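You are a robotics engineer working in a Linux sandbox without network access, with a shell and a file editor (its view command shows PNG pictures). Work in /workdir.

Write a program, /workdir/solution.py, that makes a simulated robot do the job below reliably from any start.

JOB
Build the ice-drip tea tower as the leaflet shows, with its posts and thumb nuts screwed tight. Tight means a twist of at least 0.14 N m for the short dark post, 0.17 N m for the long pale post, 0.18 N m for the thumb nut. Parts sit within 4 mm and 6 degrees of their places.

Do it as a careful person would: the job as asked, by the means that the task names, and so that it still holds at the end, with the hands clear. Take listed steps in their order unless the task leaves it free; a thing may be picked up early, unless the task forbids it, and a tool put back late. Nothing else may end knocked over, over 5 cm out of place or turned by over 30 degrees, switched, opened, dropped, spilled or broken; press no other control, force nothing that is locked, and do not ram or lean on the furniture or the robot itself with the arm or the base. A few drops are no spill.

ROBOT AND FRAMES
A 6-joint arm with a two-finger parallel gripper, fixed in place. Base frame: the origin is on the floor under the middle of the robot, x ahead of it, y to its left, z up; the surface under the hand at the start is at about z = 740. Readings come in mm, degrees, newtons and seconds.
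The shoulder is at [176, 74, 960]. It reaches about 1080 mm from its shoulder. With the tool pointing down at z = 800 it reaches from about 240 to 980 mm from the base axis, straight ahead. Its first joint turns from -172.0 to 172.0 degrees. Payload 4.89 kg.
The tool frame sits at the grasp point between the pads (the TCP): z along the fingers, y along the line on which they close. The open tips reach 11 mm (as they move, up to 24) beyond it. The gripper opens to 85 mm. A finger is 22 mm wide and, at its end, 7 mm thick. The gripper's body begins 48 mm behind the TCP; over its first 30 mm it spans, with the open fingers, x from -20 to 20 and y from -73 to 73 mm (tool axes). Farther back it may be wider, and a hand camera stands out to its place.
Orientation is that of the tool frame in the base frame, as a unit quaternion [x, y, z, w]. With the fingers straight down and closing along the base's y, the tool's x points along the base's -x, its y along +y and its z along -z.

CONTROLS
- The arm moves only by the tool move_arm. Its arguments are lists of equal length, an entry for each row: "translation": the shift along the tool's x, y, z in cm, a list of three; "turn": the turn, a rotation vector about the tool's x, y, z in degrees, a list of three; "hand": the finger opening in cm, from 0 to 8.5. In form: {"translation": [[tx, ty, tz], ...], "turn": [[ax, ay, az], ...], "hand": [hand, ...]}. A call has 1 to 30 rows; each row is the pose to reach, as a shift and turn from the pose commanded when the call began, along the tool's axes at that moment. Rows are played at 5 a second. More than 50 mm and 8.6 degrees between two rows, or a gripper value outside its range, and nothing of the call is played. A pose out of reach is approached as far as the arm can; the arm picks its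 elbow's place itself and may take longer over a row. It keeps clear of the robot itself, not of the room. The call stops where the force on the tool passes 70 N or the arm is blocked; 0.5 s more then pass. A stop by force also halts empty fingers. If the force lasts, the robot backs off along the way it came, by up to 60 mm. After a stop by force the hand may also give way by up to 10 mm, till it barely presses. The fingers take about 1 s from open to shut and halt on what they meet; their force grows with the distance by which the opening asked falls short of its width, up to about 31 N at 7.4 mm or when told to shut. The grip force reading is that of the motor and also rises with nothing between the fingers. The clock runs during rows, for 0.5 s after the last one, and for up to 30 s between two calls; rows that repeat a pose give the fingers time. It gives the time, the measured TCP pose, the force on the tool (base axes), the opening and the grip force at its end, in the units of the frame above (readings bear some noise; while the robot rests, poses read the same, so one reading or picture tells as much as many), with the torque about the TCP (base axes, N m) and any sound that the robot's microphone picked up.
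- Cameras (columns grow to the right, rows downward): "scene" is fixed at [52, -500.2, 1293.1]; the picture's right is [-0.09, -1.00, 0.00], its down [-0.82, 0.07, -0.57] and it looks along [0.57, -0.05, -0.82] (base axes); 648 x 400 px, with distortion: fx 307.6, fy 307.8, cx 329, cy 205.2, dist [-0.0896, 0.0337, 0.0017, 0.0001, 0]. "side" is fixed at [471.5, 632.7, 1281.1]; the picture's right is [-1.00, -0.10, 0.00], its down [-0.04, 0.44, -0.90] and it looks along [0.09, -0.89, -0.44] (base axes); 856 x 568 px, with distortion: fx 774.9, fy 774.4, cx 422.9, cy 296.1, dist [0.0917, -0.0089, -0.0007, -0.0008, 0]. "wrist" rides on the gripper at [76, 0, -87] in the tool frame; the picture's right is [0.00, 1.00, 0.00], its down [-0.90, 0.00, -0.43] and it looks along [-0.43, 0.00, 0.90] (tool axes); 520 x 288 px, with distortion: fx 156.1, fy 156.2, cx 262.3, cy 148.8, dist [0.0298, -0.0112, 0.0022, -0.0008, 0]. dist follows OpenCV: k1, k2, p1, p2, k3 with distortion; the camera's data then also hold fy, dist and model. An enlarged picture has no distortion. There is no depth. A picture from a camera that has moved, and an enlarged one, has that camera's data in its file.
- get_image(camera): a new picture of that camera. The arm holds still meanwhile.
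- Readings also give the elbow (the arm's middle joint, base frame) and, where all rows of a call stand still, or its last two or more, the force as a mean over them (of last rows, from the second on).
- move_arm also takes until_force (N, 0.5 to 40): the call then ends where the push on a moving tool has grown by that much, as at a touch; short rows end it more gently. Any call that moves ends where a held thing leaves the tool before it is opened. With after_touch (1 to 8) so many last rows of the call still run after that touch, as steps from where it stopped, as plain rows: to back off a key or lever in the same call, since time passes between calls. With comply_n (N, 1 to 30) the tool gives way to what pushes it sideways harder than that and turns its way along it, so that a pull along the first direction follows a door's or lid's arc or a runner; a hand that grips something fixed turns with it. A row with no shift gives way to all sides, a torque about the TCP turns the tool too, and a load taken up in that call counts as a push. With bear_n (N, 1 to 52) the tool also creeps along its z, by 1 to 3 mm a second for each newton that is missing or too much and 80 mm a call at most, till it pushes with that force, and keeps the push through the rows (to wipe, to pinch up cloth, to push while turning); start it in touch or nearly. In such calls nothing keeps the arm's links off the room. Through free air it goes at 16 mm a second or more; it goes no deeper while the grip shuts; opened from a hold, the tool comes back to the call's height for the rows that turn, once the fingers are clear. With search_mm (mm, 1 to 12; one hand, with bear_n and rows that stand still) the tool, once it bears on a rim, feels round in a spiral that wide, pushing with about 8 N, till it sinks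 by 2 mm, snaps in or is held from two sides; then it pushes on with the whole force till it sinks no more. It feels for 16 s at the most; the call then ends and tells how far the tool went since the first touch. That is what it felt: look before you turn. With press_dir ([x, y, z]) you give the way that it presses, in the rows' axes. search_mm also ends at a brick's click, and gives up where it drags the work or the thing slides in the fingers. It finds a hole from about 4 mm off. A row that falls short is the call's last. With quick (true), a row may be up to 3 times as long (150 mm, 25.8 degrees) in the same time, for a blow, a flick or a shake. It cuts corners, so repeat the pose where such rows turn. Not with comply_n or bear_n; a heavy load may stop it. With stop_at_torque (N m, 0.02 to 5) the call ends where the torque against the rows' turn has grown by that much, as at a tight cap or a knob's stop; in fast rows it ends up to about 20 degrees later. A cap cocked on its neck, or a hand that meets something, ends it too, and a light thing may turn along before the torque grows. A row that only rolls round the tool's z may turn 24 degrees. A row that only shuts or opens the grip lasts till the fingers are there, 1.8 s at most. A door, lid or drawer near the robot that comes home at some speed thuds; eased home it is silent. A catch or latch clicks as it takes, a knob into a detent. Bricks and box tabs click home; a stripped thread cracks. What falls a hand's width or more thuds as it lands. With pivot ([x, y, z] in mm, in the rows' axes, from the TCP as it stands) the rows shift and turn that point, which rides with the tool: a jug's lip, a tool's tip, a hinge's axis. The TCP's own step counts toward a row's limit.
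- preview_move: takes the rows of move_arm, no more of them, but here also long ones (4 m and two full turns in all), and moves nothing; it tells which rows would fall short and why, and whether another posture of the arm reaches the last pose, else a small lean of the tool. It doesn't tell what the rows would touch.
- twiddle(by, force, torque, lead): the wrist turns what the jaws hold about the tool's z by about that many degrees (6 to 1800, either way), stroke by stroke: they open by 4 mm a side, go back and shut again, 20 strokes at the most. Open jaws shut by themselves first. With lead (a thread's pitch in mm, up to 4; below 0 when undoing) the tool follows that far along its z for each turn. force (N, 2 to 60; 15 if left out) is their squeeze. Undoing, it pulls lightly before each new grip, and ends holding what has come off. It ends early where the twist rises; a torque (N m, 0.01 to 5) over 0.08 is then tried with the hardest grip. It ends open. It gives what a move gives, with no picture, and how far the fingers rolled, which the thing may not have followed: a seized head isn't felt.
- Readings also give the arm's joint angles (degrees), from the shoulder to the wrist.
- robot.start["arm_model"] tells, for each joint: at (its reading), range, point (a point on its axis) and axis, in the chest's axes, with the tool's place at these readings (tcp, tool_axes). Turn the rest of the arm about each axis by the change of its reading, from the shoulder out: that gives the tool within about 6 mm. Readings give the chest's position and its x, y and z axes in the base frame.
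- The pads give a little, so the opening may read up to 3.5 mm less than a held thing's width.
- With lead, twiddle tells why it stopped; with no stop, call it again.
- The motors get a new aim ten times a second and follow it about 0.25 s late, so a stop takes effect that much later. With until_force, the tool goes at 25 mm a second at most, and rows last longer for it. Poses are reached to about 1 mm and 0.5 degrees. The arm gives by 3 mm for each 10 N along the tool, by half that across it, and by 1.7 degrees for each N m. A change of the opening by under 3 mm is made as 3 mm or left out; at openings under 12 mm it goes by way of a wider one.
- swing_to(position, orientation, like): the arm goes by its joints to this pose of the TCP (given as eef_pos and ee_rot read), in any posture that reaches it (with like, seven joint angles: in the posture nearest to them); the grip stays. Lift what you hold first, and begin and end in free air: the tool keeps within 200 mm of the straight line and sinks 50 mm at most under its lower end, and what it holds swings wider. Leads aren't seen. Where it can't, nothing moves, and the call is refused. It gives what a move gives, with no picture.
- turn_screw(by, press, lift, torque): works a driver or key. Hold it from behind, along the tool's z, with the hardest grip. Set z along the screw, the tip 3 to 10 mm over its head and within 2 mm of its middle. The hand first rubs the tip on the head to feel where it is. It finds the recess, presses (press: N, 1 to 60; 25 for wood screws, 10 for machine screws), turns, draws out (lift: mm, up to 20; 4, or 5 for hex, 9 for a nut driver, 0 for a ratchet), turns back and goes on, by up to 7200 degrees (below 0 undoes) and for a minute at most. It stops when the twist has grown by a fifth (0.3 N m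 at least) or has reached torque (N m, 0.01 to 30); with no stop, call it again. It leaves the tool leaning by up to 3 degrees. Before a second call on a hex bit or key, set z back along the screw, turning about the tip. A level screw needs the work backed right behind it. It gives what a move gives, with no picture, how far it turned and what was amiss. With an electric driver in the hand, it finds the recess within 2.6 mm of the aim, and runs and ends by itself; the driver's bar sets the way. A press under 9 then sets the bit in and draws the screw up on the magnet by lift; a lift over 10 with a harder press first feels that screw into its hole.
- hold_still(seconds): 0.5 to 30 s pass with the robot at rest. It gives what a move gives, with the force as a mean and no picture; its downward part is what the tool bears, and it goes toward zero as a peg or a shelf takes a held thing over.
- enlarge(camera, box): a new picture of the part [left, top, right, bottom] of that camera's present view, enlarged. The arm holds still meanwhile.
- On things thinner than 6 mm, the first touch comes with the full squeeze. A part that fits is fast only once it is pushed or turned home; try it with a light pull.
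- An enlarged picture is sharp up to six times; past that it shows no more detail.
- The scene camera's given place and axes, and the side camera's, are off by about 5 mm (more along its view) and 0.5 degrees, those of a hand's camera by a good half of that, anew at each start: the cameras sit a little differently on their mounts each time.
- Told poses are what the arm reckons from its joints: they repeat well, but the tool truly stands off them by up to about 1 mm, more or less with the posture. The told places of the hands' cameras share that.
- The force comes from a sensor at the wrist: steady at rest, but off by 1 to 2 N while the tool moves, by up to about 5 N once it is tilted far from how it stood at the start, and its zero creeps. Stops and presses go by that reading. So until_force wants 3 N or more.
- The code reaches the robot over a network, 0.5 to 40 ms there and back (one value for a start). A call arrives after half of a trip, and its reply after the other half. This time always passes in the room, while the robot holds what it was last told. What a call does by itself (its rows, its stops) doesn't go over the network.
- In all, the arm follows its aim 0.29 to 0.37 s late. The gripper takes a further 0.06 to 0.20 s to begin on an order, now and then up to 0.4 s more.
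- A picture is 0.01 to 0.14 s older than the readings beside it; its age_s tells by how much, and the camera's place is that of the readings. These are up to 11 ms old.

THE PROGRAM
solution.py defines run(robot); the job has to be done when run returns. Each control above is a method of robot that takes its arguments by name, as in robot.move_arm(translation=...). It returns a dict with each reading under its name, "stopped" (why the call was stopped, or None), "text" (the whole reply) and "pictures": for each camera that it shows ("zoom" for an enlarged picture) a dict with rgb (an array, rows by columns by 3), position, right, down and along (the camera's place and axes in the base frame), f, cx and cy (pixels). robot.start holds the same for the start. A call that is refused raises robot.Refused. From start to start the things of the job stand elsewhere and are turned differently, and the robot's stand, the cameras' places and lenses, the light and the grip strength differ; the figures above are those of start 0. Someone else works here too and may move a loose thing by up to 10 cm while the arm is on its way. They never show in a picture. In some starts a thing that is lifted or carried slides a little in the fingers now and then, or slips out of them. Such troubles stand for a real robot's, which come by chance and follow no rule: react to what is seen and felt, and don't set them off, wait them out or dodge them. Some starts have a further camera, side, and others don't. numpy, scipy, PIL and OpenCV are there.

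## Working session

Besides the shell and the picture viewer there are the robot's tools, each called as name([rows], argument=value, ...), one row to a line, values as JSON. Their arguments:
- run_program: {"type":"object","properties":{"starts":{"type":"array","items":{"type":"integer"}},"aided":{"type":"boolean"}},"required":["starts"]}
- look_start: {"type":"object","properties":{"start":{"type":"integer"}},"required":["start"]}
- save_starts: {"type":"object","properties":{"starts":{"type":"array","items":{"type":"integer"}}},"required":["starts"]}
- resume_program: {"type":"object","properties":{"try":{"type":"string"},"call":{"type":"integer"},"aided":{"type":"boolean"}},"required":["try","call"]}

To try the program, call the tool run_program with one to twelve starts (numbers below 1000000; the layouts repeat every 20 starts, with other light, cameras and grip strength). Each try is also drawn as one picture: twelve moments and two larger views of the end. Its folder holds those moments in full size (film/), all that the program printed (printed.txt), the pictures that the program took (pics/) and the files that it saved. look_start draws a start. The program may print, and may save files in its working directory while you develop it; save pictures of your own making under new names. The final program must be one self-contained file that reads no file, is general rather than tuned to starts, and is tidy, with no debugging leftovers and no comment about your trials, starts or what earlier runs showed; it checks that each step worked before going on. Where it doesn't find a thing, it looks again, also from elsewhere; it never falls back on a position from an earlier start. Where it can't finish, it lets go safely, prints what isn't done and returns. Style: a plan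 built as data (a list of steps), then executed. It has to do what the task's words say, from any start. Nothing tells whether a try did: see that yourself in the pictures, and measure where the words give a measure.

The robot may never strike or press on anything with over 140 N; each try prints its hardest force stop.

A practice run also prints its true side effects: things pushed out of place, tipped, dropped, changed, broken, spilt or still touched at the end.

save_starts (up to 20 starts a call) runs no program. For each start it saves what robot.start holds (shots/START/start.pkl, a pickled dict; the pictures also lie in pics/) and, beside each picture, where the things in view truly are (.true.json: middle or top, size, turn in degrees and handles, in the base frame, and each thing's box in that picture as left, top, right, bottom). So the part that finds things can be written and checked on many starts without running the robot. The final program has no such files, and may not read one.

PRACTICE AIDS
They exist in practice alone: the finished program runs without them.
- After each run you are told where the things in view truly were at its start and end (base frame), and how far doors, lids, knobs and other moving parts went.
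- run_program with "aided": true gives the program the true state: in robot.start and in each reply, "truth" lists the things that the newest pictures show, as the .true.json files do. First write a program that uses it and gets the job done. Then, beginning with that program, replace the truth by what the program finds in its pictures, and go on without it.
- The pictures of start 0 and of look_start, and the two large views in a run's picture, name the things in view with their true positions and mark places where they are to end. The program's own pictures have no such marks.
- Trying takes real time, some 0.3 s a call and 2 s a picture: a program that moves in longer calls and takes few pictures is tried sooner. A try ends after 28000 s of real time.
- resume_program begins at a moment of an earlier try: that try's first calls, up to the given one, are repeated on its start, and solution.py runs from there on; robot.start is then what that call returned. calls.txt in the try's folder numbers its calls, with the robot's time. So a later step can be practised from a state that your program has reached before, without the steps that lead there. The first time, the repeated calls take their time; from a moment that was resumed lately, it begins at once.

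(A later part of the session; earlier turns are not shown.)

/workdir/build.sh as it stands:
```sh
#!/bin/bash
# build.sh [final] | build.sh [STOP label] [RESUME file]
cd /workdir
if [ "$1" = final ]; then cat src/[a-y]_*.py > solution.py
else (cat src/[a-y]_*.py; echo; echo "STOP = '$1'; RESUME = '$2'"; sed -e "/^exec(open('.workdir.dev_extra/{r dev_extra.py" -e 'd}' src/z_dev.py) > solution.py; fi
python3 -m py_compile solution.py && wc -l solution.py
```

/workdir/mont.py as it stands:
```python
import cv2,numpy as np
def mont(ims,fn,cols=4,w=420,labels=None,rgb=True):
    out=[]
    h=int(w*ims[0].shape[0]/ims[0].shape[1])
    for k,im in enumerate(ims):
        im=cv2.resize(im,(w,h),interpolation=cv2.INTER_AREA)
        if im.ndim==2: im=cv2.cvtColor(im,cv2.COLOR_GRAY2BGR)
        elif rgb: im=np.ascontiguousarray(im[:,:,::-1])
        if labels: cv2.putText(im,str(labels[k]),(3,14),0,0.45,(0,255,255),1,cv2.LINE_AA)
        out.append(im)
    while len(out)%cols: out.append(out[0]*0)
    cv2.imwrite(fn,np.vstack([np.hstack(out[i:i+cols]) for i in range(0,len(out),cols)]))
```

```bash
cd /workdir; touch inject.on; ./build.sh
```

```text
2242 solution.py
```

run_program(starts=[123,124,126,141,147,149,153,155], aided=true)

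```text
start 123: the program ran to its end; ended at 1890 s after 830 calls; force stops 0; side effects: none; picture: runs/035_start123/film.png
truly, at the start (base frame, mm): tower base middle [560.0, -373.0, 757.0], turned -48.0 degrees; glass beaker middle [230.0, -256.0, 773.0], turned -12.0 degrees; tower shelf middle [708.0, -52.0, 757.0], turned -152.0 degrees; seat ring middle [139.0, -540.0, 749.0], turned -96.0 degrees; tower shelf middle [751.0, -131.0, 757.0], turned -152.0 degrees; seat ring middle [173.0, -345.0, 749.0], turned -67.0 degrees; leaf funnel middle [450.0, -562.0, 776.0], turned 80.0 degrees; leaf basket middle [397.0, -106.0, 758.0], turned -84.0 degrees; drip plate middle [297.0, -454.0, 748.0], turned -84.0 degrees; ice funnel middle [409.0, -389.0, 786.0], turned -42.0 degrees; funnel lid middle [193.0, -620.0, 748.0], turned 150.0 degrees; valve needle middle [287.0, -604.0, 796.0], turned -135.0 degrees; short dark post middle [644.0, -277.0, 752.0], turned -37.0 degrees; long pale post middle [559.0, -10.0, 797.0], turned -145.0 degrees; thumb nut middle [350.0, -280.0, 748.0], turned 30.0 degrees; short dark post middle [417.0, -220.0, 752.0], turned 12.0 degrees
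truly, at the end (base frame, mm): tower base middle [560.0, -373.0, 757.0], turned -48.0 degrees; glass beaker middle [560.0, -373.0, 791.0], turned -19.0 degrees; tower shelf middle [560.0, -374.0, 951.0], turned 132.0 degrees; seat ring middle [560.0, -374.0, 852.0], turned -93.0 degrees; tower shelf middle [560.0, -374.0, 847.0], turned 131.0 degrees; seat ring middle [561.0, -374.0, 956.0], turned -3.0 degrees; leaf funnel middle [560.0, -375.0, 871.0], turned 99.0 degrees; leaf basket middle [560.0, -375.0, 897.0], turned -128.0 degrees; drip plate middle [560.0, -375.0, 916.0], turned -55.0 degrees; ice funnel middle [560.0, -375.0, 985.0], turned -27.0 degrees; funnel lid middle [561.0, -375.0, 1032.0], turned -135.0 degrees; valve needle middle [561.0, -376.0, 1008.0], turned -133.0 degrees; short dark post middle [510.0, -317.0, 813.0], turned 102.0 degrees; long pale post middle [610.0, -429.0, 909.0], turned 149.0 degrees; thumb nut middle [610.0, -429.0, 964.0], turned 20.0 degrees; short dark post middle [610.0, -429.0, 813.0], turned -138.0 degrees
second dark post: the arm was stopped (the held thing left the tool)
basket: the arm was stopped (the held thing left the tool)
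second nut: the arm was stopped (the held thing left the tool)
needle: the arm was stopped (the held thing left the tool)
The tower is built, its posts and nuts screwed tight.
built 17 t 1890.2

start 124: the program ran to its end; ended at 1936 s after 945 calls; force stops 0; side effects: it basket on the floor; picture: runs/035_start124/film.png
truly, at the start (base frame, mm): tower base middle [432.0, -395.0, 757.0], turned -32.0 degrees; glass beaker middle [571.0, -527.0, 773.0], turned -124.0 degrees; tower shelf middle [580.0, -244.0, 757.0], turned -134.0 degrees; seat ring middle [129.0, -575.0, 749.0], turned 32.0 degrees; tower shelf middle [645.0, -306.0, 757.0], turned -134.0 degrees; seat ring middle [212.0, -425.0, 749.0], turned -129.0 degrees; leaf funnel middle [166.0, -482.0, 776.0], turned 123.0 degrees; leaf basket middle [281.0, -471.0, 758.0], turned 154.0 degrees; drip plate middle [130.0, -411.0, 748.0], turned -154.0 degrees; ice funnel middle [429.0, -695.0, 786.0], turned -19.0 degrees; funnel lid middle [53.0, -706.0, 748.0], turned 95.0 degrees; valve needle middle [167.0, -763.0, 796.0], turned -129.0 degrees; short dark post middle [300.0, -250.0, 752.0], turned -131.0 degrees; long pale post middle [506.0, -122.0, 797.0], turned -155.0 degrees; thumb nut middle [258.0, -344.0, 748.0], turned -62.0 degrees; short dark post middle [464.0, -192.0, 752.0], turned 18.0 degrees
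truly, at the end (base frame, mm): tower base middle [432.0, -395.0, 757.0], turned -32.0 degrees; glass beaker middle [432.0, -394.0, 791.0], turned -50.0 degrees; tower shelf middle [581.0, -245.0, 757.0], turned -132.0 degrees; seat ring middle [431.0, -396.0, 852.0], turned 54.0 degrees; tower shelf middle [431.0, -396.0, 847.0], turned 148.0 degrees; seat ring middle [211.0, -425.0, 749.0], turned -129.0 degrees; leaf funnel middle [432.0, -396.0, 871.0], turned 153.0 degrees; leaf basket middle [314.0, 300.0, 22.0], turned 27.0 degrees; drip plate middle [130.0, -411.0, 748.0], turned -154.0 degrees; ice funnel middle [429.0, -695.0, 786.0], turned -19.0 degrees; funnel lid middle [53.0, -706.0, 748.0], turned 95.0 degrees; valve needle middle [167.0, -763.0, 796.0], turned -129.0 degrees; short dark post middle [495.0, -435.0, 813.0], turned 88.0 degrees; long pale post middle [495.0, -435.0, 909.0], turned 135.0 degrees; thumb nut middle [258.0, -344.0, 748.0], turned -62.0 degrees; short dark post middle [368.0, -356.0, 813.0], turned -152.0 degrees
first dark post: the arm was stopped (the held thing left the tool)
beaker: the arm was stopped (the held thing left the tool)
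basket: the arm was stopped (the held thing left the tool)
basket: the hand finds no way to take the basket
basket: no basket is to be seen
basket: the hand finds no way to take the basket
basket: the arm was stopped (row 3 (row 3: joint 3 at its end (1 is at the shoulder); short by 29.0 mm and 0.0 degrees))
withdrawing: the arm was stopped (row 1 (row 1: joint 3 at its end (1 is at the shoulder); short by 11.0 mm and 0.0 degrees))
Not done: basket, drip plate, upper shelf, first nut, second nut, upper ring, ice funnel, lid, needle
built 8 t 1936.4

start 126: the program ran to its end; ended at 1365 s after 664 calls; force stops 0; side effects: none; picture: runs/035_start126/film.png
truly, at the start (base frame, mm): tower base middle [596.0, -472.0, 757.0], turned -58.0 degrees; glass beaker middle [169.0, -798.0, 773.0], turned 21.0 degrees; tower shelf middle [712.0, -302.0, 757.0], turned -137.0 degrees; seat ring middle [438.0, -554.0, 749.0], turned 167.0 degrees; tower shelf middle [774.0, -368.0, 757.0], turned -137.0 degrees; seat ring middle [517.0, -595.0, 749.0], turned -131.0 degrees; leaf funnel middle [315.0, -606.0, 776.0], turned 112.0 degrees; leaf basket middle [93.0, -633.0, 758.0], turned -172.0 degrees; drip plate middle [228.0, -577.0, 748.0], turned -103.0 degrees; ice funnel middle [419.0, -899.0, 786.0], turned -82.0 degrees; funnel lid middle [582.0, -750.0, 748.0], turned 53.0 degrees; valve needle middle [308.0, -790.0, 796.0], turned -138.0 degrees; short dark post middle [495.0, -260.0, 752.0], turned -42.0 degrees; long pale post middle [550.0, -218.0, 797.0], turned -138.0 degrees; thumb nut middle [592.0, -160.0, 748.0], turned -34.0 degrees; short dark post middle [374.0, -374.0, 752.0], turned 60.0 degrees
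truly, at the end (base frame, mm): tower base middle [596.0, -472.0, 757.0], turned -59.0 degrees; glass beaker middle [596.0, -472.0, 791.0], turned 60.0 degrees; tower shelf middle [595.0, -472.0, 847.0], turned 121.0 degrees; seat ring middle [438.0, -554.0, 749.0], turned 167.0 degrees; tower shelf middle [663.0, -440.0, 764.0], turned 148.0 degrees; seat ring middle [594.0, -472.0, 852.0], turned -78.0 degrees; leaf funnel middle [595.0, -472.0, 871.0], turned 136.0 degrees; leaf basket middle [595.0, -473.0, 897.0], turned -128.0 degrees; drip plate middle [594.0, -473.0, 916.0], turned -72.0 degrees; ice funnel middle [419.0, -899.0, 786.0], turned -82.0 degrees; funnel lid middle [582.0, -750.0, 748.0], turned 53.0 degrees; valve needle middle [308.0, -790.0, 796.0], turned -138.0 degrees; short dark post middle [556.0, -408.0, 813.0], turned 92.0 degrees; long pale post middle [635.0, -536.0, 909.0], turned -163.0 degrees; thumb nut middle [592.0, -160.0, 748.0], turned -34.0 degrees; short dark post middle [635.0, -536.0, 813.0], turned -148.0 degrees
second dark post: the arm was stopped (the held thing left the tool)
lower shelf: the arm was stopped (the held thing left the tool)
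upper shelf: the hand finds no way to take the shelf
upper shelf: the hand finds no way to take the shelf
upper shelf: the hand finds no way to take the shelf
upper shelf: the hand finds no way to take the shelf
upper shelf: the hand finds no way to take the shelf
Not done: upper shelf, first nut, second nut, upper ring, ice funnel, lid, needle
built 10 t 1365.4

start 141: the program ran to its end; ended at 2670 s after 1331 calls; force stops 0; side effects: none; picture: runs/035_start141/film.png
truly, at the start (base frame, mm): tower base middle [495.0, -450.0, 757.0], turned -124.0 degrees; glass beaker middle [158.0, -670.0, 773.0], turned -119.0 degrees; tower shelf middle [720.0, -293.0, 757.0], turned -122.0 degrees; seat ring middle [402.0, -370.0, 749.0], turned 139.0 degrees; tower shelf middle [796.0, -341.0, 757.0], turned -122.0 degrees; seat ring middle [625.0, -759.0, 749.0], turned 128.0 degrees; leaf funnel middle [623.0, -530.0, 776.0], turned 10.0 degrees; leaf basket middle [210.0, -916.0, 758.0], turned -164.0 degrees; drip plate middle [325.0, -585.0, 748.0], turned -126.0 degrees; ice funnel middle [556.0, -628.0, 786.0], turned -10.0 degrees; funnel lid middle [546.0, -852.0, 748.0], turned 132.0 degrees; valve needle middle [263.0, -819.0, 796.0], turned -136.0 degrees; short dark post middle [803.0, -70.0, 752.0], turned -142.0 degrees; long pale post middle [565.0, -300.0, 797.0], turned -121.0 degrees; thumb nut middle [525.0, -243.0, 748.0], turned 95.0 degrees; short dark post middle [641.0, -111.0, 752.0], turned 0.0 degrees
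truly, at the end (base frame, mm): tower base middle [495.0, -449.0, 757.0], turned -123.0 degrees; glass beaker middle [495.0, -449.0, 791.0], turned -101.0 degrees; tower shelf middle [495.0, -448.0, 951.0], turned 56.0 degrees; seat ring middle [402.0, -370.0, 749.0], turned 139.0 degrees; tower shelf middle [495.0, -449.0, 847.0], turned -124.0 degrees; seat ring middle [495.0, -449.0, 852.0], turned 58.0 degrees; leaf funnel middle [495.0, -449.0, 871.0], turned -11.0 degrees; leaf basket middle [494.0, -449.0, 897.0], turned -176.0 degrees; drip plate middle [494.0, -449.0, 916.0], turned -126.0 degrees; ice funnel middle [556.0, -628.0, 786.0], turned -10.0 degrees; funnel lid middle [546.0, -852.0, 748.0], turned 132.0 degrees; valve needle middle [263.0, -819.0, 796.0], turned -136.0 degrees; short dark post middle [536.0, -386.0, 813.0], turned 42.0 degrees; long pale post middle [454.0, -512.0, 909.0], turned -106.0 degrees; thumb nut middle [639.0, -219.0, 755.0], turned 64.0 degrees; short dark post middle [454.0, -512.0, 813.0], turned -154.0 degrees
first dark post: the arm was stopped (the held thing left the tool)
drip plate: the arm was stopped (the held thing left the tool)
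second nut: the arm was stopped (the held thing left the tool)
second nut: the nut cannot be taken upright
second nut: the nut cannot be taken upright
second nut: the nut cannot be taken upright
second nut: the nut cannot be taken upright
Not done: second nut, upper ring, ice funnel, lid, needle
built 12 t 2669.8

start 147: the program ran to its end; ended at 1918 s after 813 calls; force stops 0; side effects: none; picture: runs/035_start147/film.png
truly, at the start (base frame, mm): tower base middle [433.0, -360.0, 757.0], turned 158.0 degrees; glass beaker middle [286.0, -468.0, 773.0], turned -21.0 degrees; tower shelf middle [705.0, -222.0, 757.0], turned -108.0 degrees; seat ring middle [502.0, -520.0, 749.0], turned 147.0 degrees; tower shelf middle [790.0, -250.0, 757.0], turned -108.0 degrees; seat ring middle [586.0, -616.0, 749.0], turned 97.0 degrees; leaf funnel middle [672.0, -449.0, 776.0], turned -88.0 degrees; leaf basket middle [323.0, -744.0, 758.0], turned 71.0 degrees; drip plate middle [195.0, -441.0, 748.0], turned 127.0 degrees; ice funnel middle [561.0, -728.0, 786.0], turned 0.0 degrees; funnel lid middle [397.0, -866.0, 748.0], turned 172.0 degrees; valve needle middle [246.0, -644.0, 796.0], turned -141.0 degrees; short dark post middle [468.0, -167.0, 752.0], turned 134.0 degrees; long pale post middle [573.0, -302.0, 797.0], turned -152.0 degrees; thumb nut middle [545.0, -220.0, 748.0], turned 171.0 degrees; short dark post middle [823.0, -21.0, 752.0], turned 132.0 degrees
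truly, at the end (base frame, mm): tower base middle [433.0, -359.0, 757.0], turned 158.0 degrees; glass beaker middle [433.0, -359.0, 791.0], turned 6.0 degrees; tower shelf middle [434.0, -359.0, 951.0], turned -21.0 degrees; seat ring middle [434.0, -359.0, 956.0], turned 160.0 degrees; tower shelf middle [434.0, -360.0, 847.0], turned -22.0 degrees; seat ring middle [433.0, -360.0, 852.0], turned 98.0 degrees; leaf funnel middle [434.0, -360.0, 871.0], turned 125.0 degrees; leaf basket middle [434.0, -361.0, 897.0], turned 105.0 degrees; drip plate middle [434.0, -361.0, 916.0], turned 171.0 degrees; ice funnel middle [434.0, -360.0, 985.0], turned 19.0 degrees; funnel lid middle [434.0, -360.0, 1032.0], turned -156.0 degrees; valve needle middle [434.0, -360.0, 1008.0], turned -104.0 degrees; short dark post middle [503.0, -387.0, 813.0], turned -82.0 degrees; long pale post middle [364.0, -331.0, 909.0], turned -169.0 degrees; thumb nut middle [364.0, -331.0, 964.0], turned 66.0 degrees; short dark post middle [364.0, -331.0, 813.0], turned 84.0 degrees
first pale post: the arm was stopped (the held thing left the tool)
leaf funnel: the arm was stopped (the held thing left the tool)
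drip plate: the arm was stopped (the held thing left the tool)
second nut: the arm was stopped (the held thing left the tool)
The tower is built, its posts and nuts screwed tight.
built 17 t 1917.8

start 149: the program ran to its end; ended at 2288 s after 1002 calls; force stops 0; side effects: none; picture: runs/035_start149/film.png
truly, at the start (base frame, mm): tower base middle [629.0, -285.0, 757.0], turned 54.0 degrees; glass beaker middle [453.0, -387.0, 773.0], turned 62.0 degrees; tower shelf middle [831.0, -91.0, 757.0], turned -131.0 degrees; seat ring middle [670.0, -522.0, 749.0], turned -32.0 degrees; tower shelf middle [899.0, -150.0, 757.0], turned -131.0 degrees; seat ring middle [260.0, -343.0, 749.0], turned -173.0 degrees; leaf funnel middle [244.0, -578.0, 776.0], turned 52.0 degrees; leaf basket middle [359.0, -478.0, 758.0], turned 105.0 degrees; drip plate middle [387.0, -326.0, 748.0], turned -30.0 degrees; ice funnel middle [571.0, -656.0, 786.0], turned 116.0 degrees; funnel lid middle [378.0, -747.0, 748.0], turned 149.0 degrees; valve needle middle [367.0, -623.0, 796.0], turned -136.0 degrees; short dark post middle [630.0, 30.0, 752.0], turned -134.0 degrees; long pale post middle [588.0, -68.0, 797.0], turned -109.0 degrees; thumb nut middle [553.0, -103.0, 748.0], turned 140.0 degrees; short dark post middle [725.0, -81.0, 752.0], turned 59.0 degrees
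truly, at the end (base frame, mm): tower base middle [627.0, -284.0, 757.0], turned 54.0 degrees; glass beaker middle [628.0, -284.0, 791.0], turned -31.0 degrees; tower shelf middle [627.0, -284.0, 951.0], turned 54.0 degrees; seat ring middle [626.0, -284.0, 852.0], turned 115.0 degrees; tower shelf middle [626.0, -285.0, 847.0], turned 54.0 degrees; seat ring middle [627.0, -284.0, 956.0], turned -135.0 degrees; leaf funnel middle [627.0, -284.0, 871.0], turned 60.0 degrees; leaf basket middle [627.0, -284.0, 897.0], turned 110.0 degrees; drip plate middle [627.0, -284.0, 916.0], turned -51.0 degrees; ice funnel middle [626.0, -284.0, 985.0], turned 151.0 degrees; funnel lid middle [626.0, -283.0, 1032.0], turned 165.0 degrees; valve needle middle [626.0, -283.0, 1008.0], turned -94.0 degrees; short dark post middle [671.0, -223.0, 813.0], turned -66.0 degrees; long pale post middle [583.0, -345.0, 909.0], turned -153.0 degrees; thumb nut middle [583.0, -345.0, 964.0], turned 100.0 degrees; short dark post middle [583.0, -345.0, 813.0], turned -20.0 degrees
first dark post: the arm was stopped (stopped in row 3: the held thing left the tool; the commanded pose is now the measured one)
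beaker: the arm was stopped (the held thing left the tool)
lower shelf: the arm was stopped (the held thing left the tool)
first pale post: the arm was stopped (the held thing left the tool)
lower ring: the arm was stopped (the held thing left the tool)
The tower is built, its posts and nuts screwed tight.
built 17 t 2288.4

start 153: the program ran to its end; ended at 1960 s after 819 calls; force stops 0; side effects: none; picture: runs/035_start153/film.png
truly, at the start (base frame, mm): tower base middle [489.0, -392.0, 757.0], turned -125.0 degrees; glass beaker middle [624.0, -485.0, 773.0], turned 47.0 degrees; tower shelf middle [660.0, -217.0, 757.0], turned -139.0 degrees; seat ring middle [206.0, -414.0, 749.0], turned -97.0 degrees; tower shelf middle [718.0, -286.0, 757.0], turned -139.0 degrees; seat ring middle [166.0, -704.0, 749.0], turned 156.0 degrees; leaf funnel middle [100.0, -597.0, 776.0], turned 114.0 degrees; leaf basket middle [656.0, -676.0, 758.0], turned -153.0 degrees; drip plate middle [260.0, -465.0, 748.0], turned -27.0 degrees; ice funnel middle [522.0, -582.0, 786.0], turned 126.0 degrees; funnel lid middle [459.0, -767.0, 748.0], turned -30.0 degrees; valve needle middle [297.0, -724.0, 796.0], turned -136.0 degrees; short dark post middle [341.0, -317.0, 752.0], turned 104.0 degrees; long pale post middle [583.0, -107.0, 797.0], turned -108.0 degrees; thumb nut middle [688.0, -514.0, 748.0], turned 96.0 degrees; short dark post middle [808.0, -339.0, 752.0], turned -13.0 degrees
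truly, at the end (base frame, mm): tower base middle [488.0, -391.0, 757.0], turned -125.0 degrees; glass beaker middle [488.0, -391.0, 791.0], turned 66.0 degrees; tower shelf middle [488.0, -392.0, 951.0], turned 55.0 degrees; seat ring middle [489.0, -392.0, 956.0], turned -62.0 degrees; tower shelf middle [488.0, -392.0, 847.0], turned 55.0 degrees; seat ring middle [488.0, -391.0, 852.0], turned 173.0 degrees; leaf funnel middle [489.0, -391.0, 871.0], turned 136.0 degrees; leaf basket middle [489.0, -391.0, 897.0], turned -179.0 degrees; drip plate middle [489.0, -391.0, 916.0], turned -25.0 degrees; ice funnel middle [489.0, -392.0, 985.0], turned 158.0 degrees; funnel lid middle [489.0, -392.0, 1032.0], turned -15.0 degrees; valve needle middle [489.0, -392.0, 1008.0], turned -98.0 degrees; short dark post middle [445.0, -453.0, 813.0], turned -94.0 degrees; long pale post middle [445.0, -453.0, 909.0], turned -168.0 degrees; thumb nut middle [531.0, -330.0, 964.0], turned 86.0 degrees; short dark post middle [531.0, -330.0, 813.0], turned 160.0 degrees
first dark post: the arm was stopped (the held thing left the tool)
beaker: the arm was stopped (the held thing left the tool)
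first pale post: the arm was stopped (the held thing left the tool)
lid: the arm was stopped (the held thing left the tool)
The tower is built, its posts and nuts screwed tight.
built 17 t 1959.9

start 155: the program ran to its end; ended at 2064 s after 906 calls; force stops 0; side effects: none; picture: runs/035_start155/film.png
truly, at the start (base frame, mm): tower base middle [580.0, -394.0, 757.0], turned -137.0 degrees; glass beaker middle [487.0, -332.0, 773.0], turned -143.0 degrees; tower shelf middle [801.0, -227.0, 757.0], turned -141.0 degrees; seat ring middle [524.0, -252.0, 749.0], turned 170.0 degrees; tower shelf middle [858.0, -297.0, 757.0], turned -141.0 degrees; seat ring middle [328.0, -594.0, 749.0], turned -6.0 degrees; leaf funnel middle [548.0, -630.0, 764.0], turned 120.0 degrees; leaf basket middle [353.0, -778.0, 758.0], turned -114.0 degrees; drip plate middle [463.0, -811.0, 748.0], turned -171.0 degrees; ice funnel middle [626.0, -722.0, 786.0], turned -137.0 degrees; funnel lid middle [321.0, -402.0, 748.0], turned 84.0 degrees; valve needle middle [395.0, -710.0, 796.0], turned -132.0 degrees; short dark post middle [629.0, -77.0, 752.0], turned 52.0 degrees; long pale post middle [698.0, -210.0, 797.0], turned -116.0 degrees; thumb nut middle [652.0, -492.0, 748.0], turned 115.0 degrees; short dark post middle [979.0, -78.0, 752.0], turned -46.0 degrees
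truly, at the end (base frame, mm): tower base middle [578.0, -393.0, 757.0], turned -136.0 degrees; glass beaker middle [577.0, -393.0, 791.0], turned 178.0 degrees; tower shelf middle [578.0, -392.0, 951.0], turned 44.0 degrees; seat ring middle [578.0, -392.0, 956.0], turned 167.0 degrees; tower shelf middle [578.0, -392.0, 847.0], turned 43.0 degrees; seat ring middle [579.0, -392.0, 852.0], turned -18.0 degrees; leaf funnel middle [579.0, -392.0, 871.0], turned 69.0 degrees; leaf basket middle [579.0, -393.0, 897.0], turned -122.0 degrees; drip plate middle [579.0, -392.0, 916.0], turned 143.0 degrees; ice funnel middle [578.0, -393.0, 985.0], turned -116.0 degrees; funnel lid middle [579.0, -393.0, 1032.0], turned 110.0 degrees; valve needle middle [574.0, -524.0, 747.0], turned -81.0 degrees; short dark post middle [524.0, -445.0, 813.0], turned 89.0 degrees; long pale post middle [524.0, -445.0, 909.0], turned -167.0 degrees; thumb nut middle [632.0, -341.0, 964.0], turned 98.0 degrees; short dark post middle [632.0, -341.0, 813.0], turned 103.0 degrees
drip plate: the arm was stopped (the held thing left the tool)
upper shelf: the arm was stopped (the held thing left the tool)
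second nut: the arm was stopped (the held thing left the tool)
needle: the arm was stopped (the held thing left the tool)
needle: the hand finds no way to take the needle
needle: the hand finds no way to take the needle
needle: the hand finds no way to take the needle
needle: the hand finds no way to take the needle
Not done: needle
built 16 t 2064.2
```

```bash
cd /workdir; rm inject.on; ./build.sh final; cmp solution.py v/sol_034.py && echo same; ./lg.sh 035_start141 | grep -A60 'second nut' | cut -c1-200 | head -60; grep -n '< choose' runs/035_start141/log.txt | tail -12 | cut -c1-200
```

```text
2101 solution.py
same
second nut: 1243 c503 !! INJECT row 5 of 12
second nut: 1248 c506 !! INJECT at [ 505.6 -402.5 1018.7] None
second nut: 1248 c506 !! TROUBLE the arm was stopped (the held thing left the tool)
second nut: 1248 c506 > recover second nut
second nut: 1291 c541 > find_again <nut [ 505.4 -402.2 964.5] tilt0 s0.80> ()
second nut: 1300 c546 locate nut (view179,view180) (<nut [ 541.3 -282.4 755.2] tilt14 s0.76>) TRUE d[ 0.7 -0.6 -7.2] tilt180
second nut: 1313 c552 locate closer (view181,view182,view183) (<nut [ 542.2 -283.6 748.7] tilt180 s0.74>) TRUE d[-0.2 0.6 -0.7] tilt180
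second nut: 1313 c552 < choose (<grasp nut yaw315 lean36 skew144 open48 along0>,T[ 647.9 -243.2 754.2]) cpu1.5
second nut: 1344 c567 > find_again <nut [ 640. -240. 754.2] tilt90 s0.83>
second nut: 1352 c572 locate nut (view188,view189) (<nut [ 639.4 -238.7 754.2] tilt90 s0.63>) TRUE d[-0.4 -0.3 -0.2] tilt90
second nut: 1367 c579 locate closer (view190,view191,view192) (<nut [ 639.5 -238.7 754.2] tilt90 s0.76>) TRUE d[-0.5 -0.3 -0.2] tilt90
second nut: 1367 c579 !! INJECT push <nut [ 639.5 -238.7 754.2] tilt90 s0.76>
second nut: 1367 c579 < best_push (T[ 663.8 -249. 769.3],[-36.87 15.51 0. ]) cpu19.0
second nut: 1403 c586 > find_again <nut [ 639.5 -238.7 754.2] tilt90 s0.76>
second nut: 1410 c591 locate nut (view193,view194) (<nut [ 611.3 -226.8 754.9] tilt115 s0.69>) TRUE d[0.7 0.8 0.1] tilt116
second nut: 1428 c598 locate closer (view195,view196,view197) (<nut [ 611.4 -226.8 754.9] tilt115 s0.75>) TRUE d[0.6 0.8 0.1] tilt116
second nut: 1428 c598 < choose (<grasp nut yaw337 lean0 skew115 open48 along0>,T[ 612.9 -217.2 758.6]) cpu1.9
second nut: 1457 c614 > find_again <nut [ 620. -220. 755.] tilt115 s0.47>
second nut: 1466 c619 locate nut (view202,view203) (<nut [ 619.9 -220.3 755. ] tilt115 s0.79>) TRUE d[0.1 0.3 0. ] tilt116
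second nut: 1481 c626 locate closer (view204,view205,view206) (<nut [ 620.3 -220.3 755. ] tilt115 s0.74>) TRUE d[-0.3 0.3 0. ] tilt116
second nut: 1481 c626 < choose (<grasp nut yaw-22 lean0 skew115 open48 along0>,T[ 632.8 -217.3 758.6]) cpu1.5
second nut: 1505 c641 > find_again <nut [ 640. -220. 755.] tilt115 s0.83>
second nut: 1511 c646 locate nut (view211,view212) (<nut [ 639.2 -219.8 755. ] tilt115 s0.78>) TRUE d[-0.2 0.8 0. ] tilt116
second nut: 1526 c653 locate closer (view213,view214,view215) (<nut [ 639.6 -219.6 755. ] tilt115 s0.73>) TRUE d[-0.6 0.6 0. ] tilt116
second nut: 1526 c653 < choose (<grasp nut yaw-21 lean0 skew115 open48 along0>,T[ 632.8 -217.3 758.6]) cpu1.5
second nut: 1550 c668 > find_again <nut [ 640. -220. 755.] tilt115 s0.83>
second nut: 1557 c673 locate nut (view220,view221) (<nut [ 639.1 -219.1 755. ] tilt115 s0.77>) TRUE d[-0.1 0.1 0. ] tilt116
second nut: 1572 c680 locate closer (view222,view223,view224) (<nut [ 639.3 -218.9 755. ] tilt115 s0.71>) TRUE d[-0.3 -0.1 0. ] tilt116
second nut: 1572 c680 < choose (<grasp nut yaw-21 lean0 skew115 open48 along0>,T[ 632.8 -217.3 758.6]) cpu1.3
second nut: 1596 c695 > find_again <nut [ 640. -220. 755.] tilt115 s0.84>
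second nut: 1603 c700 locate nut (view229,view230) (<nut [ 640.4 -220. 755. ] tilt115 s0.78>) TRUE d[0.6 0. 0. ] tilt116
second nut: 1618 c707 locate closer (view231,view232,view233) (<nut [ 640.6 -219.9 755. ] tilt115 s0.73>) TRUE d[ 0.4 -0.1 0. ] tilt116
second nut: 1618 c707 < choose (<grasp nut yaw-22 lean0 skew115 open48 along0>,T[ 632.8 -217.3 758.6]) cpu1.5
second nut: 1642 c722 > find_again <nut [ 640. -220. 755.] tilt115 s0.83>
second nut: 1649 c727 locate nut (view238,view239) (<nut [ 639.9 -219.7 755. ] tilt115 s0.78>) TRUE d[0.1 0.7 0. ] tilt116
second nut: 1664 c734 locate closer (view240,view241,view242) (<nut [ 640.4 -219.3 755. ] tilt115 s0.75>) TRUE d[-0.4 0.3 0. ] tilt116
second nut: 1664 c734 !! TROUBLE the nut cannot be taken upright
second nut: 1664 c734 > recover second nut
second nut: 1680 c742 < choose (<grasp nut yaw-21 lean0 skew115 open48 along0>,T[ 632.8 -217.3 758.6]) cpu1.2
second nut: 1702 c757 > find_again <nut [ 640. -220. 755.] tilt115 s0.83>
second nut: 1709 c762 locate nut (view249,view250) (<nut [ 639.2 -219.7 755. ] tilt115 s0.76>) TRUE d[-0.2 0.7 0. ] tilt116
second nut: 1724 c769 locate closer (view251,view252,view253) (<nut [ 639.4 -219.6 755. ] tilt115 s0.74>) TRUE d[-0.4 0.6 0. ] tilt116
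second nut: 1724 c769 < choose (<grasp nut yaw-21 lean0 skew115 open48 along0>,T[ 632.8 -217.3 758.6]) cpu1.2
second nut: 1748 c785 > find_again <nut [ 640. -220. 755.] tilt115 s0.83>
second nut: 1755 c790 locate nut (view258,view259) (<nut [ 639. -219.5 755. ] tilt115 s0.79>) TRUE d[0. 0.5 0. ] tilt116
second nut: 1770 c797 locate closer (view260,view261,view262) (<nut [ 639.2 -219.4 755. ] tilt115 s0.73>) TRUE d[-0.2 0.4 0. ] tilt116
second nut: 1770 c797 < choose (<grasp nut yaw-21 lean0 skew115 open48 along0>,T[ 632.8 -217.3 758.6]) cpu1.2
second nut: 1793 c812 > find_again <nut [ 640. -220. 755.] tilt115 s0.81>
second nut: 1800 c817 locate nut (view267,view268) (<nut [ 639.5 -219.4 755. ] tilt115 s0.77>) TRUE d[0.5 0.4 0. ] tilt116
second nut: 1815 c824 locate closer (view269,view270,view271) (<nut [ 639.9 -219.2 755. ] tilt115 s0.70>) TRUE d[0.1 0.2 0. ] tilt116
second nut: 1815 c824 < choose (<grasp nut yaw-21 lean0 skew115 open48 along0>,T[ 632.8 -217.3 758.6]) cpu1.2
second nut: 1838 c839 > find_again <nut [ 640. -220. 755.] tilt115 s0.84>
second nut: 1845 c844 locate nut (view276,view277) (<nut [ 639.5 -219.1 755. ] tilt115 s0.77>) TRUE d[0.5 0.1 0. ] tilt116
second nut: 1860 c851 locate closer (view278,view279,view280) (<nut [ 639.8 -219. 755. ] tilt115 s0.76>) TRUE d[ 0.2 -0. 0. ] tilt116
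second nut: 1860 c851 < choose (<grasp nut yaw-21 lean0 skew115 open48 along0>,T[ 632.8 -217.3 758.6]) cpu1.4
second nut: 1884 c866 > find_again <nut [ 640. -220. 755.] tilt115 s0.83>
second nut: 1890 c871 locate nut (view285,view286) (<nut [ 638.4 -219.8 755. ] tilt115 s0.77>) TRUE d[ 0.6 -0.2 0. ] tilt116
second nut: 1906 c878 locate closer (view287,view288,view289) (<nut [ 638.9 -219.8 755. ] tilt115 s0.75>) TRUE d[ 0.1 -0.2 0. ] tilt116
second nut: 1906 c878 < choose (<grasp nut yaw-21 lean0 skew115 open48 along0>,T[ 632.8 -217.3 758.6]) cpu1.6
second nut: 1930 c893 > find_again <nut [ 640. -220. 755.] tilt115 s0.81>
747:[2106.2 c995 p327]  < choose (<grasp nut yaw-21 lean0 skew115 open48 along0>,T[ 632.8 -217.3  758.6]) cpu1.2
766:[2151.5 c1022 p336]  < choose (<grasp nut yaw-21 lean0 skew115 open48 along0>,T[ 632.8 -217.3  758.6]) cpu1.2
785:[2196.9 c1049 p345]  < choose (<grasp nut yaw-21 lean0 skew115 open48 along0>,T[ 632.8 -217.3  758.6]) cpu1.3
804:[2242.3 c1076 p354]  < choose (<grasp nut yaw-21 lean0 skew115 open48 along0>,T[ 632.8 -217.3  758.6]) cpu1.3
823:[2287.5 c1103 p363]  < choose (<grasp nut yaw-22 lean0 skew115 open48 along0>,T[ 632.8 -217.3  758.6]) cpu1.2
847:[2349.5 c1138 p374]  < choose (<grasp nut yaw-21 lean0 skew115 open48 along0>,T[ 632.8 -217.3  758.6]) cpu1.3
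866:[2394.3 c1166 p383]  < choose (<grasp nut yaw-21 lean0 skew115 open48 along0>,T[ 632.8 -217.3  758.6]) cpu1.2
885:[2439.4 c1193 p392]  < choose (<grasp nut yaw-21 lean0 skew115 open48 along0>,T[ 632.8 -217.3  758.6]) cpu1.3
904:[2484.8 c1220 p401]  < choose (<grasp nut yaw-21 lean0 skew115 open48 along0>,T[ 632.8 -217.3  758.6]) cpu1.3
923:[2530.4 c1247 p410]  < choose (<grasp nut yaw-21 lean0 skew115 open48 along0>,T[ 632.8 -217.3  758.6]) cpu1.3
942:[2575.2 c1274 p419]  < choose (<grasp nut yaw-21 lean0 skew115 open48 along0>,T[ 632.8 -217.3  758.6]) cpu1.3
961:[2620.2 c1301 p428]  < choose (<grasp nut yaw-21 lean0 skew115 open48 along0>,T[ 632.8 -217.3  758.6]) cpu1.2
```

```bash
cd /workdir; ./lg.sh 035_start155 | grep 'needle:' | cut -c1-220 | head -30; ./lg.sh 035_start124 | grep 'basket:' | cut -c1-220 | head -50;  ./lg.sh 035_start126 | grep 'shelf:' | cut -c1-220 | head -30
```

```text
needle: 1747 c717 !! INJECT row 7 of 14
needle: 1753 c720 !! INJECT at [ 546.7 -497.7 1139.3] None
needle: 1753 c720 !! TROUBLE the arm was stopped (the held thing left the tool)
needle: 1753 c720 > recover needle
needle: 1795 c753 > find_again <needle [ 547.3 -498.7 815. ] tilt1 s0.73> ()
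needle: 1805 c758 locate needle (view247,view248) (<needle [ 574.3 -525.1 747.1] tilt85 s0.65>) TRUE d[-0.3 1.1 -0.1] tilt85
needle: 1822 c765 locate closer (view249,view250,view251) (<needle [ 573.9 -524.5 747.1] tilt86 s0.62>) TRUE d[ 0.1 0.5 -0.1] tilt85
needle: 1822 c765 < best_push None cpu3.3
needle: 1822 c765 !! TROUBLE the hand finds no way to take the needle
needle: 1822 c765 > recover needle
needle: 1874 c799 > find_again <needle [ 573.9 -524.5 747.1] tilt86 s0.62> ()
needle: 1883 c804 locate needle (view266,view267) (<needle [ 574.3 -524.7 747.1] tilt86 s0.63>) TRUE d[-0.3 0.7 -0.1] tilt85
needle: 1898 c811 locate closer (view268,view269,view270) (<needle [ 574.2 -524.5 747.1] tilt87 s0.60>) TRUE d[-0.2 0.5 -0.1] tilt85
needle: 1898 c811 < best_push None cpu3.2
needle: 1898 c811 !! TROUBLE the hand finds no way to take the needle
needle: 1898 c811 > recover needle
needle: 1950 c845 > find_again <needle [ 574.2 -524.5 747.1] tilt87 s0.60> ()
needle: 1960 c850 locate needle (view285,view286) (<needle [ 574.3 -524.8 747.1] tilt87 s0.63>) TRUE d[-0.3 0.8 -0.1] tilt85
needle: 1974 c857 locate closer (view287,view288,view289) (<needle [ 573.7 -524.2 746.2] tilt85 s0.68>) TRUE d[0.3 0.2 0.8] tilt85
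needle: 1974 c857 < best_push None cpu3.5
needle: 1974 c857 !! TROUBLE the hand finds no way to take the needle
needle: 1974 c857 > recover needle
needle: 2028 c891 > find_again <needle [ 573.7 -524.2 746.2] tilt85 s0.68> ()
needle: 2038 c896 locate needle (view304,view305) (<needle [ 574.6 -524.6 746.2] tilt85 s0.62>) TRUE d[-0.6 0.6 0.8] tilt85
needle: 2053 c903 locate closer (view306,view307,view308) (<needle [ 573.9 -524.2 746.2] tilt85 s0.64>) TRUE d[0.1 0.2 0.8] tilt85
needle: 2053 c903 < best_push None cpu3.5
needle: 2053 c903 !! TROUBLE the hand finds no way to take the needle
basket: 1108 c482 !! INJECT row 2 of 9
basket: 1112 c485 !! INJECT at [ 339.6 -448.8 962. ] None
basket: 1112 c485 !! TROUBLE the arm was stopped (the held thing left the tool)
basket: 1112 c485 > recover basket
basket: 1159 c523 > find_again <basket [ 339.8 -449.3 758.1] tilt0 s0.80> ()
basket: 1167 c528 locate basket (view177,view178) ()
basket: 1230 c567 locate basket (view195,view196) (<basket [ 905.8 -569. 764.7] tilt67 s0.35>)
basket: 1246 c574 locate closer (view197,view198,view199) (<basket [ 915.9 -565.8 763.6] tilt78 s0.19>)
basket: 1259 c578 locate basket (view200,view201) ()
basket: 1268 c582 locate basket (view202,view203) ()
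basket: 1321 c620 locate basket (view220,view221) (<basket [ 901.1 -574.1 769.2] tilt110 s0.32>)
basket: 1335 c626 locate closer (view222,view223,view224) (<basket [ 899.3 -584.1 763.1] tilt74 s0.25>)
basket: 1348 c630 locate basket (view225,view226) ()
basket: 1358 c634 locate basket (view227,view228) (<basket [ 898.9 -576.4 764. ] tilt65 s0.47>,<basket [ 872.2 -602.8 764.1] tilt64 s0.35>)
basket: 1375 c641 locate closer (view229,view230,view231) (<basket [ 908.5 -574.7 763.6] tilt69 s0.30>)
basket: 1396 c649 locate closer (view232,view233,view234) (<basket [ 885.7 -597.5 763.6] tilt74 s0.22>)
basket: 1396 c649 !! TROUBLE the hand finds no way to take the basket
basket: 1396 c649 > recover basket
basket: 1454 c688 > find_again <basket [ 908.5 -574.7 763.6] tilt69 s0.30> ()
basket: 1465 c693 locate basket (view252,view253) ()
basket: 1517 c729 locate basket (view269,view270) (<basket [ 905.2 -573.7 764.9] tilt64 s0.37>)
basket: 1532 c735 locate closer (view271,view272,view273) (<basket [ 909.2 -575.4 763.5] tilt78 s0.23>)
basket: 1545 c739 locate basket (view274,view275) (<basket [ 875.2 -578.9 766.9] tilt61 s0.23>)
basket: 1560 c745 locate closer (view276,view277,view278) (<basket [ 889.1 -581.2 775.4] tilt66 s0.30>)
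basket: 1573 c749 locate basket (view279,view280) ()
basket: 1627 c787 locate basket (view297,view298) (<basket [ 903.6 -571.5 766.4] tilt67 s0.35>,<basket [ 864.1 -623.1 768.2] tilt106 s0.26>)
basket: 1643 c793 locate closer (view299,view300,view301) (<basket [ 912.8 -568.8 765.7] tilt68 s0.29>)
basket: 1665 c801 locate closer (view302,view303,view304) (<basket [ 867.9 -614.1 766.9] tilt74 s0.23>)
basket: 1680 c806 locate basket (view305,view306) (<basket [ 873.5 -584.9 764.4] tilt59 s0.32>)
basket: 1695 c812 locate closer (view307,view308,view309) (<basket [ 878.5 -593.9 771.7] tilt68 s0.29>)
basket: 1708 c816 locate basket (view310,view311) ()
basket: 1708 c816 !! TROUBLE no basket is to be seen
basket: 1708 c816 > recover basket
basket: 1776 c862 locate basket (view330,view331) (<basket [ 908.4 -563.1 763.8] tilt70 s0.36>)
basket: 1792 c869 locate closer (view332,view333,view334) (<basket [ 917.2 -560.6 772.6] tilt67 s0.30>)
basket: 1805 c873 locate basket (view335,view336) ()
basket: 1815 c877 locate basket (view337,view338) (<basket [ 879.4 -581.3 764.5] tilt57 s0.33>)
basket: 1828 c883 locate closer (view339,view340,view341) (<basket [ 902.6 -576.7 765.7] tilt66 s0.29>)
basket: 1828 c883 !! TROUBLE the hand finds no way to take the basket
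basket: 1828 c883 > recover basket
basket: 1883 c922 > find_again <basket [ 917.2 -560.6 772.6] tilt67 s0.30> ()
basket: 1894 c927 locate basket (view359,view360) (<basket [ 797. -662.7 765.3] tilt61 s0.29>,<basket [ 778. -586.3 766.1] tilt95 s0.26>)
basket: 1911 c934 locate closer (view361,view362,view363) ()
basket: 1929 c941 locate closer (view364,view365,view366) ()
basket: 1933 c942 !! SHORT row 3 (row 3: joint 3 at its end (1 is at the shoulder); short by 29.0 mm and 0.0 degrees) [ 738.9 -607.6 996.1]
basket: 1933 c942 !! TROUBLE the arm was stopped (row 3 (row 3: joint 3 at its end (1 is at the shoulder); short by 29.0 mm and 0.0 degrees))
basket: 1936 c945 !! SHORT row 1 (row 1: joint 3 at its end (1 is at the shoulder); short by 11.0 mm and 0.0 degrees) [ 737.7 -606.6 1004.7]
basket: 1936 c945 !! TROUBLE the arm was stopped (row 1 (row 1: joint 3 at its end (1 is at the shoulder); short by 11.0 mm and 0.0 degrees))
lower shelf: 556 c250 !! INJECT row 8 of 16
lower shelf: 562 c253 !! INJECT at [ 653.1 -447.8 899.6] None
lower shelf: 562 c253 !! TROUBLE the arm was stopped (the held thing left the tool)
lower shelf: 562 c253 > recover lower shelf
lower shelf: 603 c287 > find_again <shelf [ 653.1 -447.8 769.3] tilt0 s0.90> ()
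lower shelf: 612 c292 locate shelf (view102,view103) (<shelf [ 663. -439.3 763.5] tilt16 s0.88>) TRUE d[ 0. -0.7 0.5] tilt17
lower shelf: 628 c299 locate closer (view104,view105,view106) (<shelf [ 662.8 -439.3 763.5] tilt16 s0.86>) TRUE d[ 0.2 -0.7 0.5] tilt17
upper shelf: 1067 c473 !! TROUBLE the hand finds no way to take the shelf
upper shelf: 1067 c473 > recover upper shelf
upper shelf: 1114 c508 > find_again <shelf [ 662.8 -439.3 763.5] tilt16 s0.86> ()
upper shelf: 1123 c513 locate shelf (view173,view174) (<shelf [ 662.9 -439.1 763.5] tilt16 s0.88>) TRUE d[ 0.1 -0.9 0.5] tilt17
upper shelf: 1138 c520 locate closer (view175,view176,view177) (<shelf [ 663.2 -439. 763.5] tilt16 s0.88>) TRUE d[-0.2 -1. 0.5] tilt17
upper shelf: 1138 c520 !! TROUBLE the hand finds no way to take the shelf
upper shelf: 1138 c520 > recover upper shelf
upper shelf: 1187 c555 > find_again <shelf [ 663.2 -439. 763.5] tilt16 s0.88> ()
upper shelf: 1196 c560 locate shelf (view193,view194) (<shelf [ 662.9 -439.2 763.5] tilt16 s0.88>) TRUE d[ 0.1 -0.8 0.5] tilt17
upper shelf: 1211 c567 locate closer (view195,view196,view197) (<shelf [ 663.3 -439.1 763.5] tilt16 s0.87>) TRUE d[-0.3 -0.9 0.5] tilt17
upper shelf: 1211 c567 !! TROUBLE the hand finds no way to take the shelf
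upper shelf: 1211 c567 > recover upper shelf
upper shelf: 1260 c602 > find_again <shelf [ 663.3 -439.1 763.5] tilt16 s0.87> ()
upper shelf: 1269 c607 locate shelf (view213,view214) (<shelf [ 663.1 -439.1 763.5] tilt16 s0.88>) TRUE d[-0.1 -0.9 0.5] tilt17
upper shelf: 1284 c614 locate closer (view215,view216,view217) (<shelf [ 663.2 -439.1 763.5] tilt16 s0.87>) TRUE d[-0.2 -0.9 0.5] tilt17
upper shelf: 1284 c614 !! TROUBLE the hand finds no way to take the shelf
upper shelf: 1284 c614 > recover upper shelf
upper shelf: 1333 c649 > find_again <shelf [ 663.2 -439.1 763.5] tilt16 s0.87> ()
upper shelf: 1342 c654 locate shelf (view233,view234) (<shelf [ 662.9 -439.1 763.5] tilt16 s0.88>) TRUE d[ 0.1 -0.9 0.5] tilt17
upper shelf: 1358 c661 locate closer (view235,view236,view237) (<shelf [ 663.3 -439.1 763.5] tilt16 s0.87>) TRUE d[-0.3 -0.9 0.5] tilt17
upper shelf: 1358 c661 !! TROUBLE the hand finds no way to take the shelf
```

```bash
cd /workdir; cat t54.py; cat dev.py; cat sh.py; python3 sh.py 035_start155 247 248 249 250
```

```text
from t10 import *
# fallen parts with no grasp: is there a push, and a way after it
rng=np.random.default_rng(int(sys.argv[1]));runs=sorted(glob.glob('runs/01[45]_*'));runs=[r for r in runs if glob.glob(r+'/state_*')]
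cases=[(s,t) for s in PLAN if s.label.split()[0] not in('second',) and s.name!='shelf' for t in KINDS[s.name].tilts+KINDS[s.name].rare_tilts if 20<t<170]
B={}
T=time.time()
while time.time()-T<float(sys.argv[2]):
    step,tilt=cases[rng.integers(len(cases))]
    b=load(runs[rng.integers(len(runs))]);b.built['base']=b.room.named('base')[0]
    for s in PLAN:
        if s is step: break
        p=[p for p in b.room.named(s.name) if p not in b.built.values()][0];p.place=b.seat_of(s);b.built[s.label]=p
    part=[p for p in b.room.named(step.name) if p not in b.built.values()][0];m0=part.middle
    for _ in range(12):
        c=m0+(b.built['base'].middle-m0)*rng.uniform(0,.7)+np.r_[rng.normal(0,35,2),0]
        place=resting(part.kind,c,rng.uniform(0,360),tilt)
        if needed_rise(apply(place,part.shape.corners)+Z,b.room.apart_from(part),1,0)>0 or not b.finder.on_table(c): continue
        part.place=place
        if best_of(b.grasps(part),b.grasp_cost)[0] is not None: continue
        near=min(b.room.apart_from(part),key=lambda t:clearance(part.corners,t.solids).min())
        t0=time.time();r=b.best_push(part)
        print(step.label,tilt,f'r{flat_distance(c,b.kin.origin):.0f}',near.name,f'{clearance(part.corners,near.solids).min():.0f}','->',None if r is None else (f'lean{angle_between(r[0][:3,2],-Z):.0f}',f'{np.linalg.norm(r[1]):.0f}mm',f'ax{angle_between(r[1],place[:3,2]):.0f}'),f'{time.time()-t0:.0f}s',flush=True)
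        break
import pickle,glob,sys,time,json,os
from mont import mont
for f in sorted(glob.glob('/workdir/src/[a-y]_*.py')): exec(compile(open(f).read(),f,'exec'))
np.set_printoptions(precision=2,suppress=True,linewidth=170)
NAMES={'tower base':'base','glass beaker':'beaker','tower shelf':'shelf','seat ring':'ring','leaf funnel':'leaf funnel','leaf basket':'basket','drip plate':'plate','ice funnel':'ice funnel','funnel lid':'lid','valve needle':'needle','short dark post':'dark post','long pale post':'pale post','thumb nut':'nut'}
def draw(view,items,zoom=1,crop=None):
    im=(255*np.clip(view.rgb/255*1.3,0,1)).astype(np.uint8)
    im=cv2.resize(im,None,fx=zoom,fy=zoom,interpolation=cv2.INTER_CUBIC)
    for sh,T in items:
        p,uv,n=view.outline(sh,T)
        for q in uv[view.inside(uv,0)]:
            q=(q+0.5)*zoom-0.5
            cv2.circle(im,(int(q[0]*16),int(q[1]*16)),10,(0,255,0),-1,cv2.LINE_AA,4)
    if crop:
        c=(view.project(crop[0])+0.5)*zoom;r=crop[1]*view.scale(crop[0])*zoom
        im=cv2.getRectSubPix(im,(int(2*r),int(2*r)),tuple(map(float,c)))
    return im
def tpose(t):
    n=NAMES[t['name']]
    return n,pose([*t['centre'][:2],t['foot_top_z'][0]],turn(Z*t['yaw']))
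def loadview(run,n):
    d=pickle.load(open(f'/workdir/runs/{run}/views/{n:03d}.pkl','rb'));st=d['state'];T=d['told']
    pic=dict(rgb=cv2.imdecode(d['rgb'],1),position=T[:3,3],right=T[:3,0],down=T[:3,1],along=T[:3,2],f=d['f'],cx=d['centre'][0],cy=d['centre'][1])
    v=View(pic,st['mount'],d['covers']);v.raw=pic['rgb'];v.st=st;v.tool=st['tool']
    v.things=[Thing(KINDS[n],p,s) for n,p,s in st['things']]
    v.held=None if st['held'] is None else v.things[st['held']]
    if v.held: v.held.place=st['tool']@st['hold']
    return v
def show(run,ns,fn='v/a.png',cols=2,w=800,overlay=True,gain=1.5):
    ims=[]
    for n in ns:
        v=loadview(run,n);z=2
        im=cv2.resize((255*np.clip(v.raw/255*gain,0,1)**0.85).astype(np.uint8),None,fx=z,fy=z,interpolation=cv2.INTER_CUBIC)
        for t in v.things if overlay else ():
            if apply(inverse(v.pose),t.middle)[2]<20: continue
            p,uv,_=v.outline(t.shape,t.place,[s for o in v.things if o is not t for s in o.solids])
            for q in uv[v.inside(uv,0)]:
                q=(q+0.5)*z-0.5;cv2.circle(im,(int(q[0]*16),int(q[1]*16)),20,(0,255,0),-1,cv2.LINE_AA,4)
        ims.append(im)
    mont(ims,fn,cols=cols,w=w,labels=list(ns))
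from dev import *
a=sys.argv[2:];ov='-n' not in a;a=[x for x in a if x!='-n'];cols=2 if len(a)<=6 else 3
show(sys.argv[1],[int(x) for x in a],cols=cols,w=1600//cols,overlay=ov)
```

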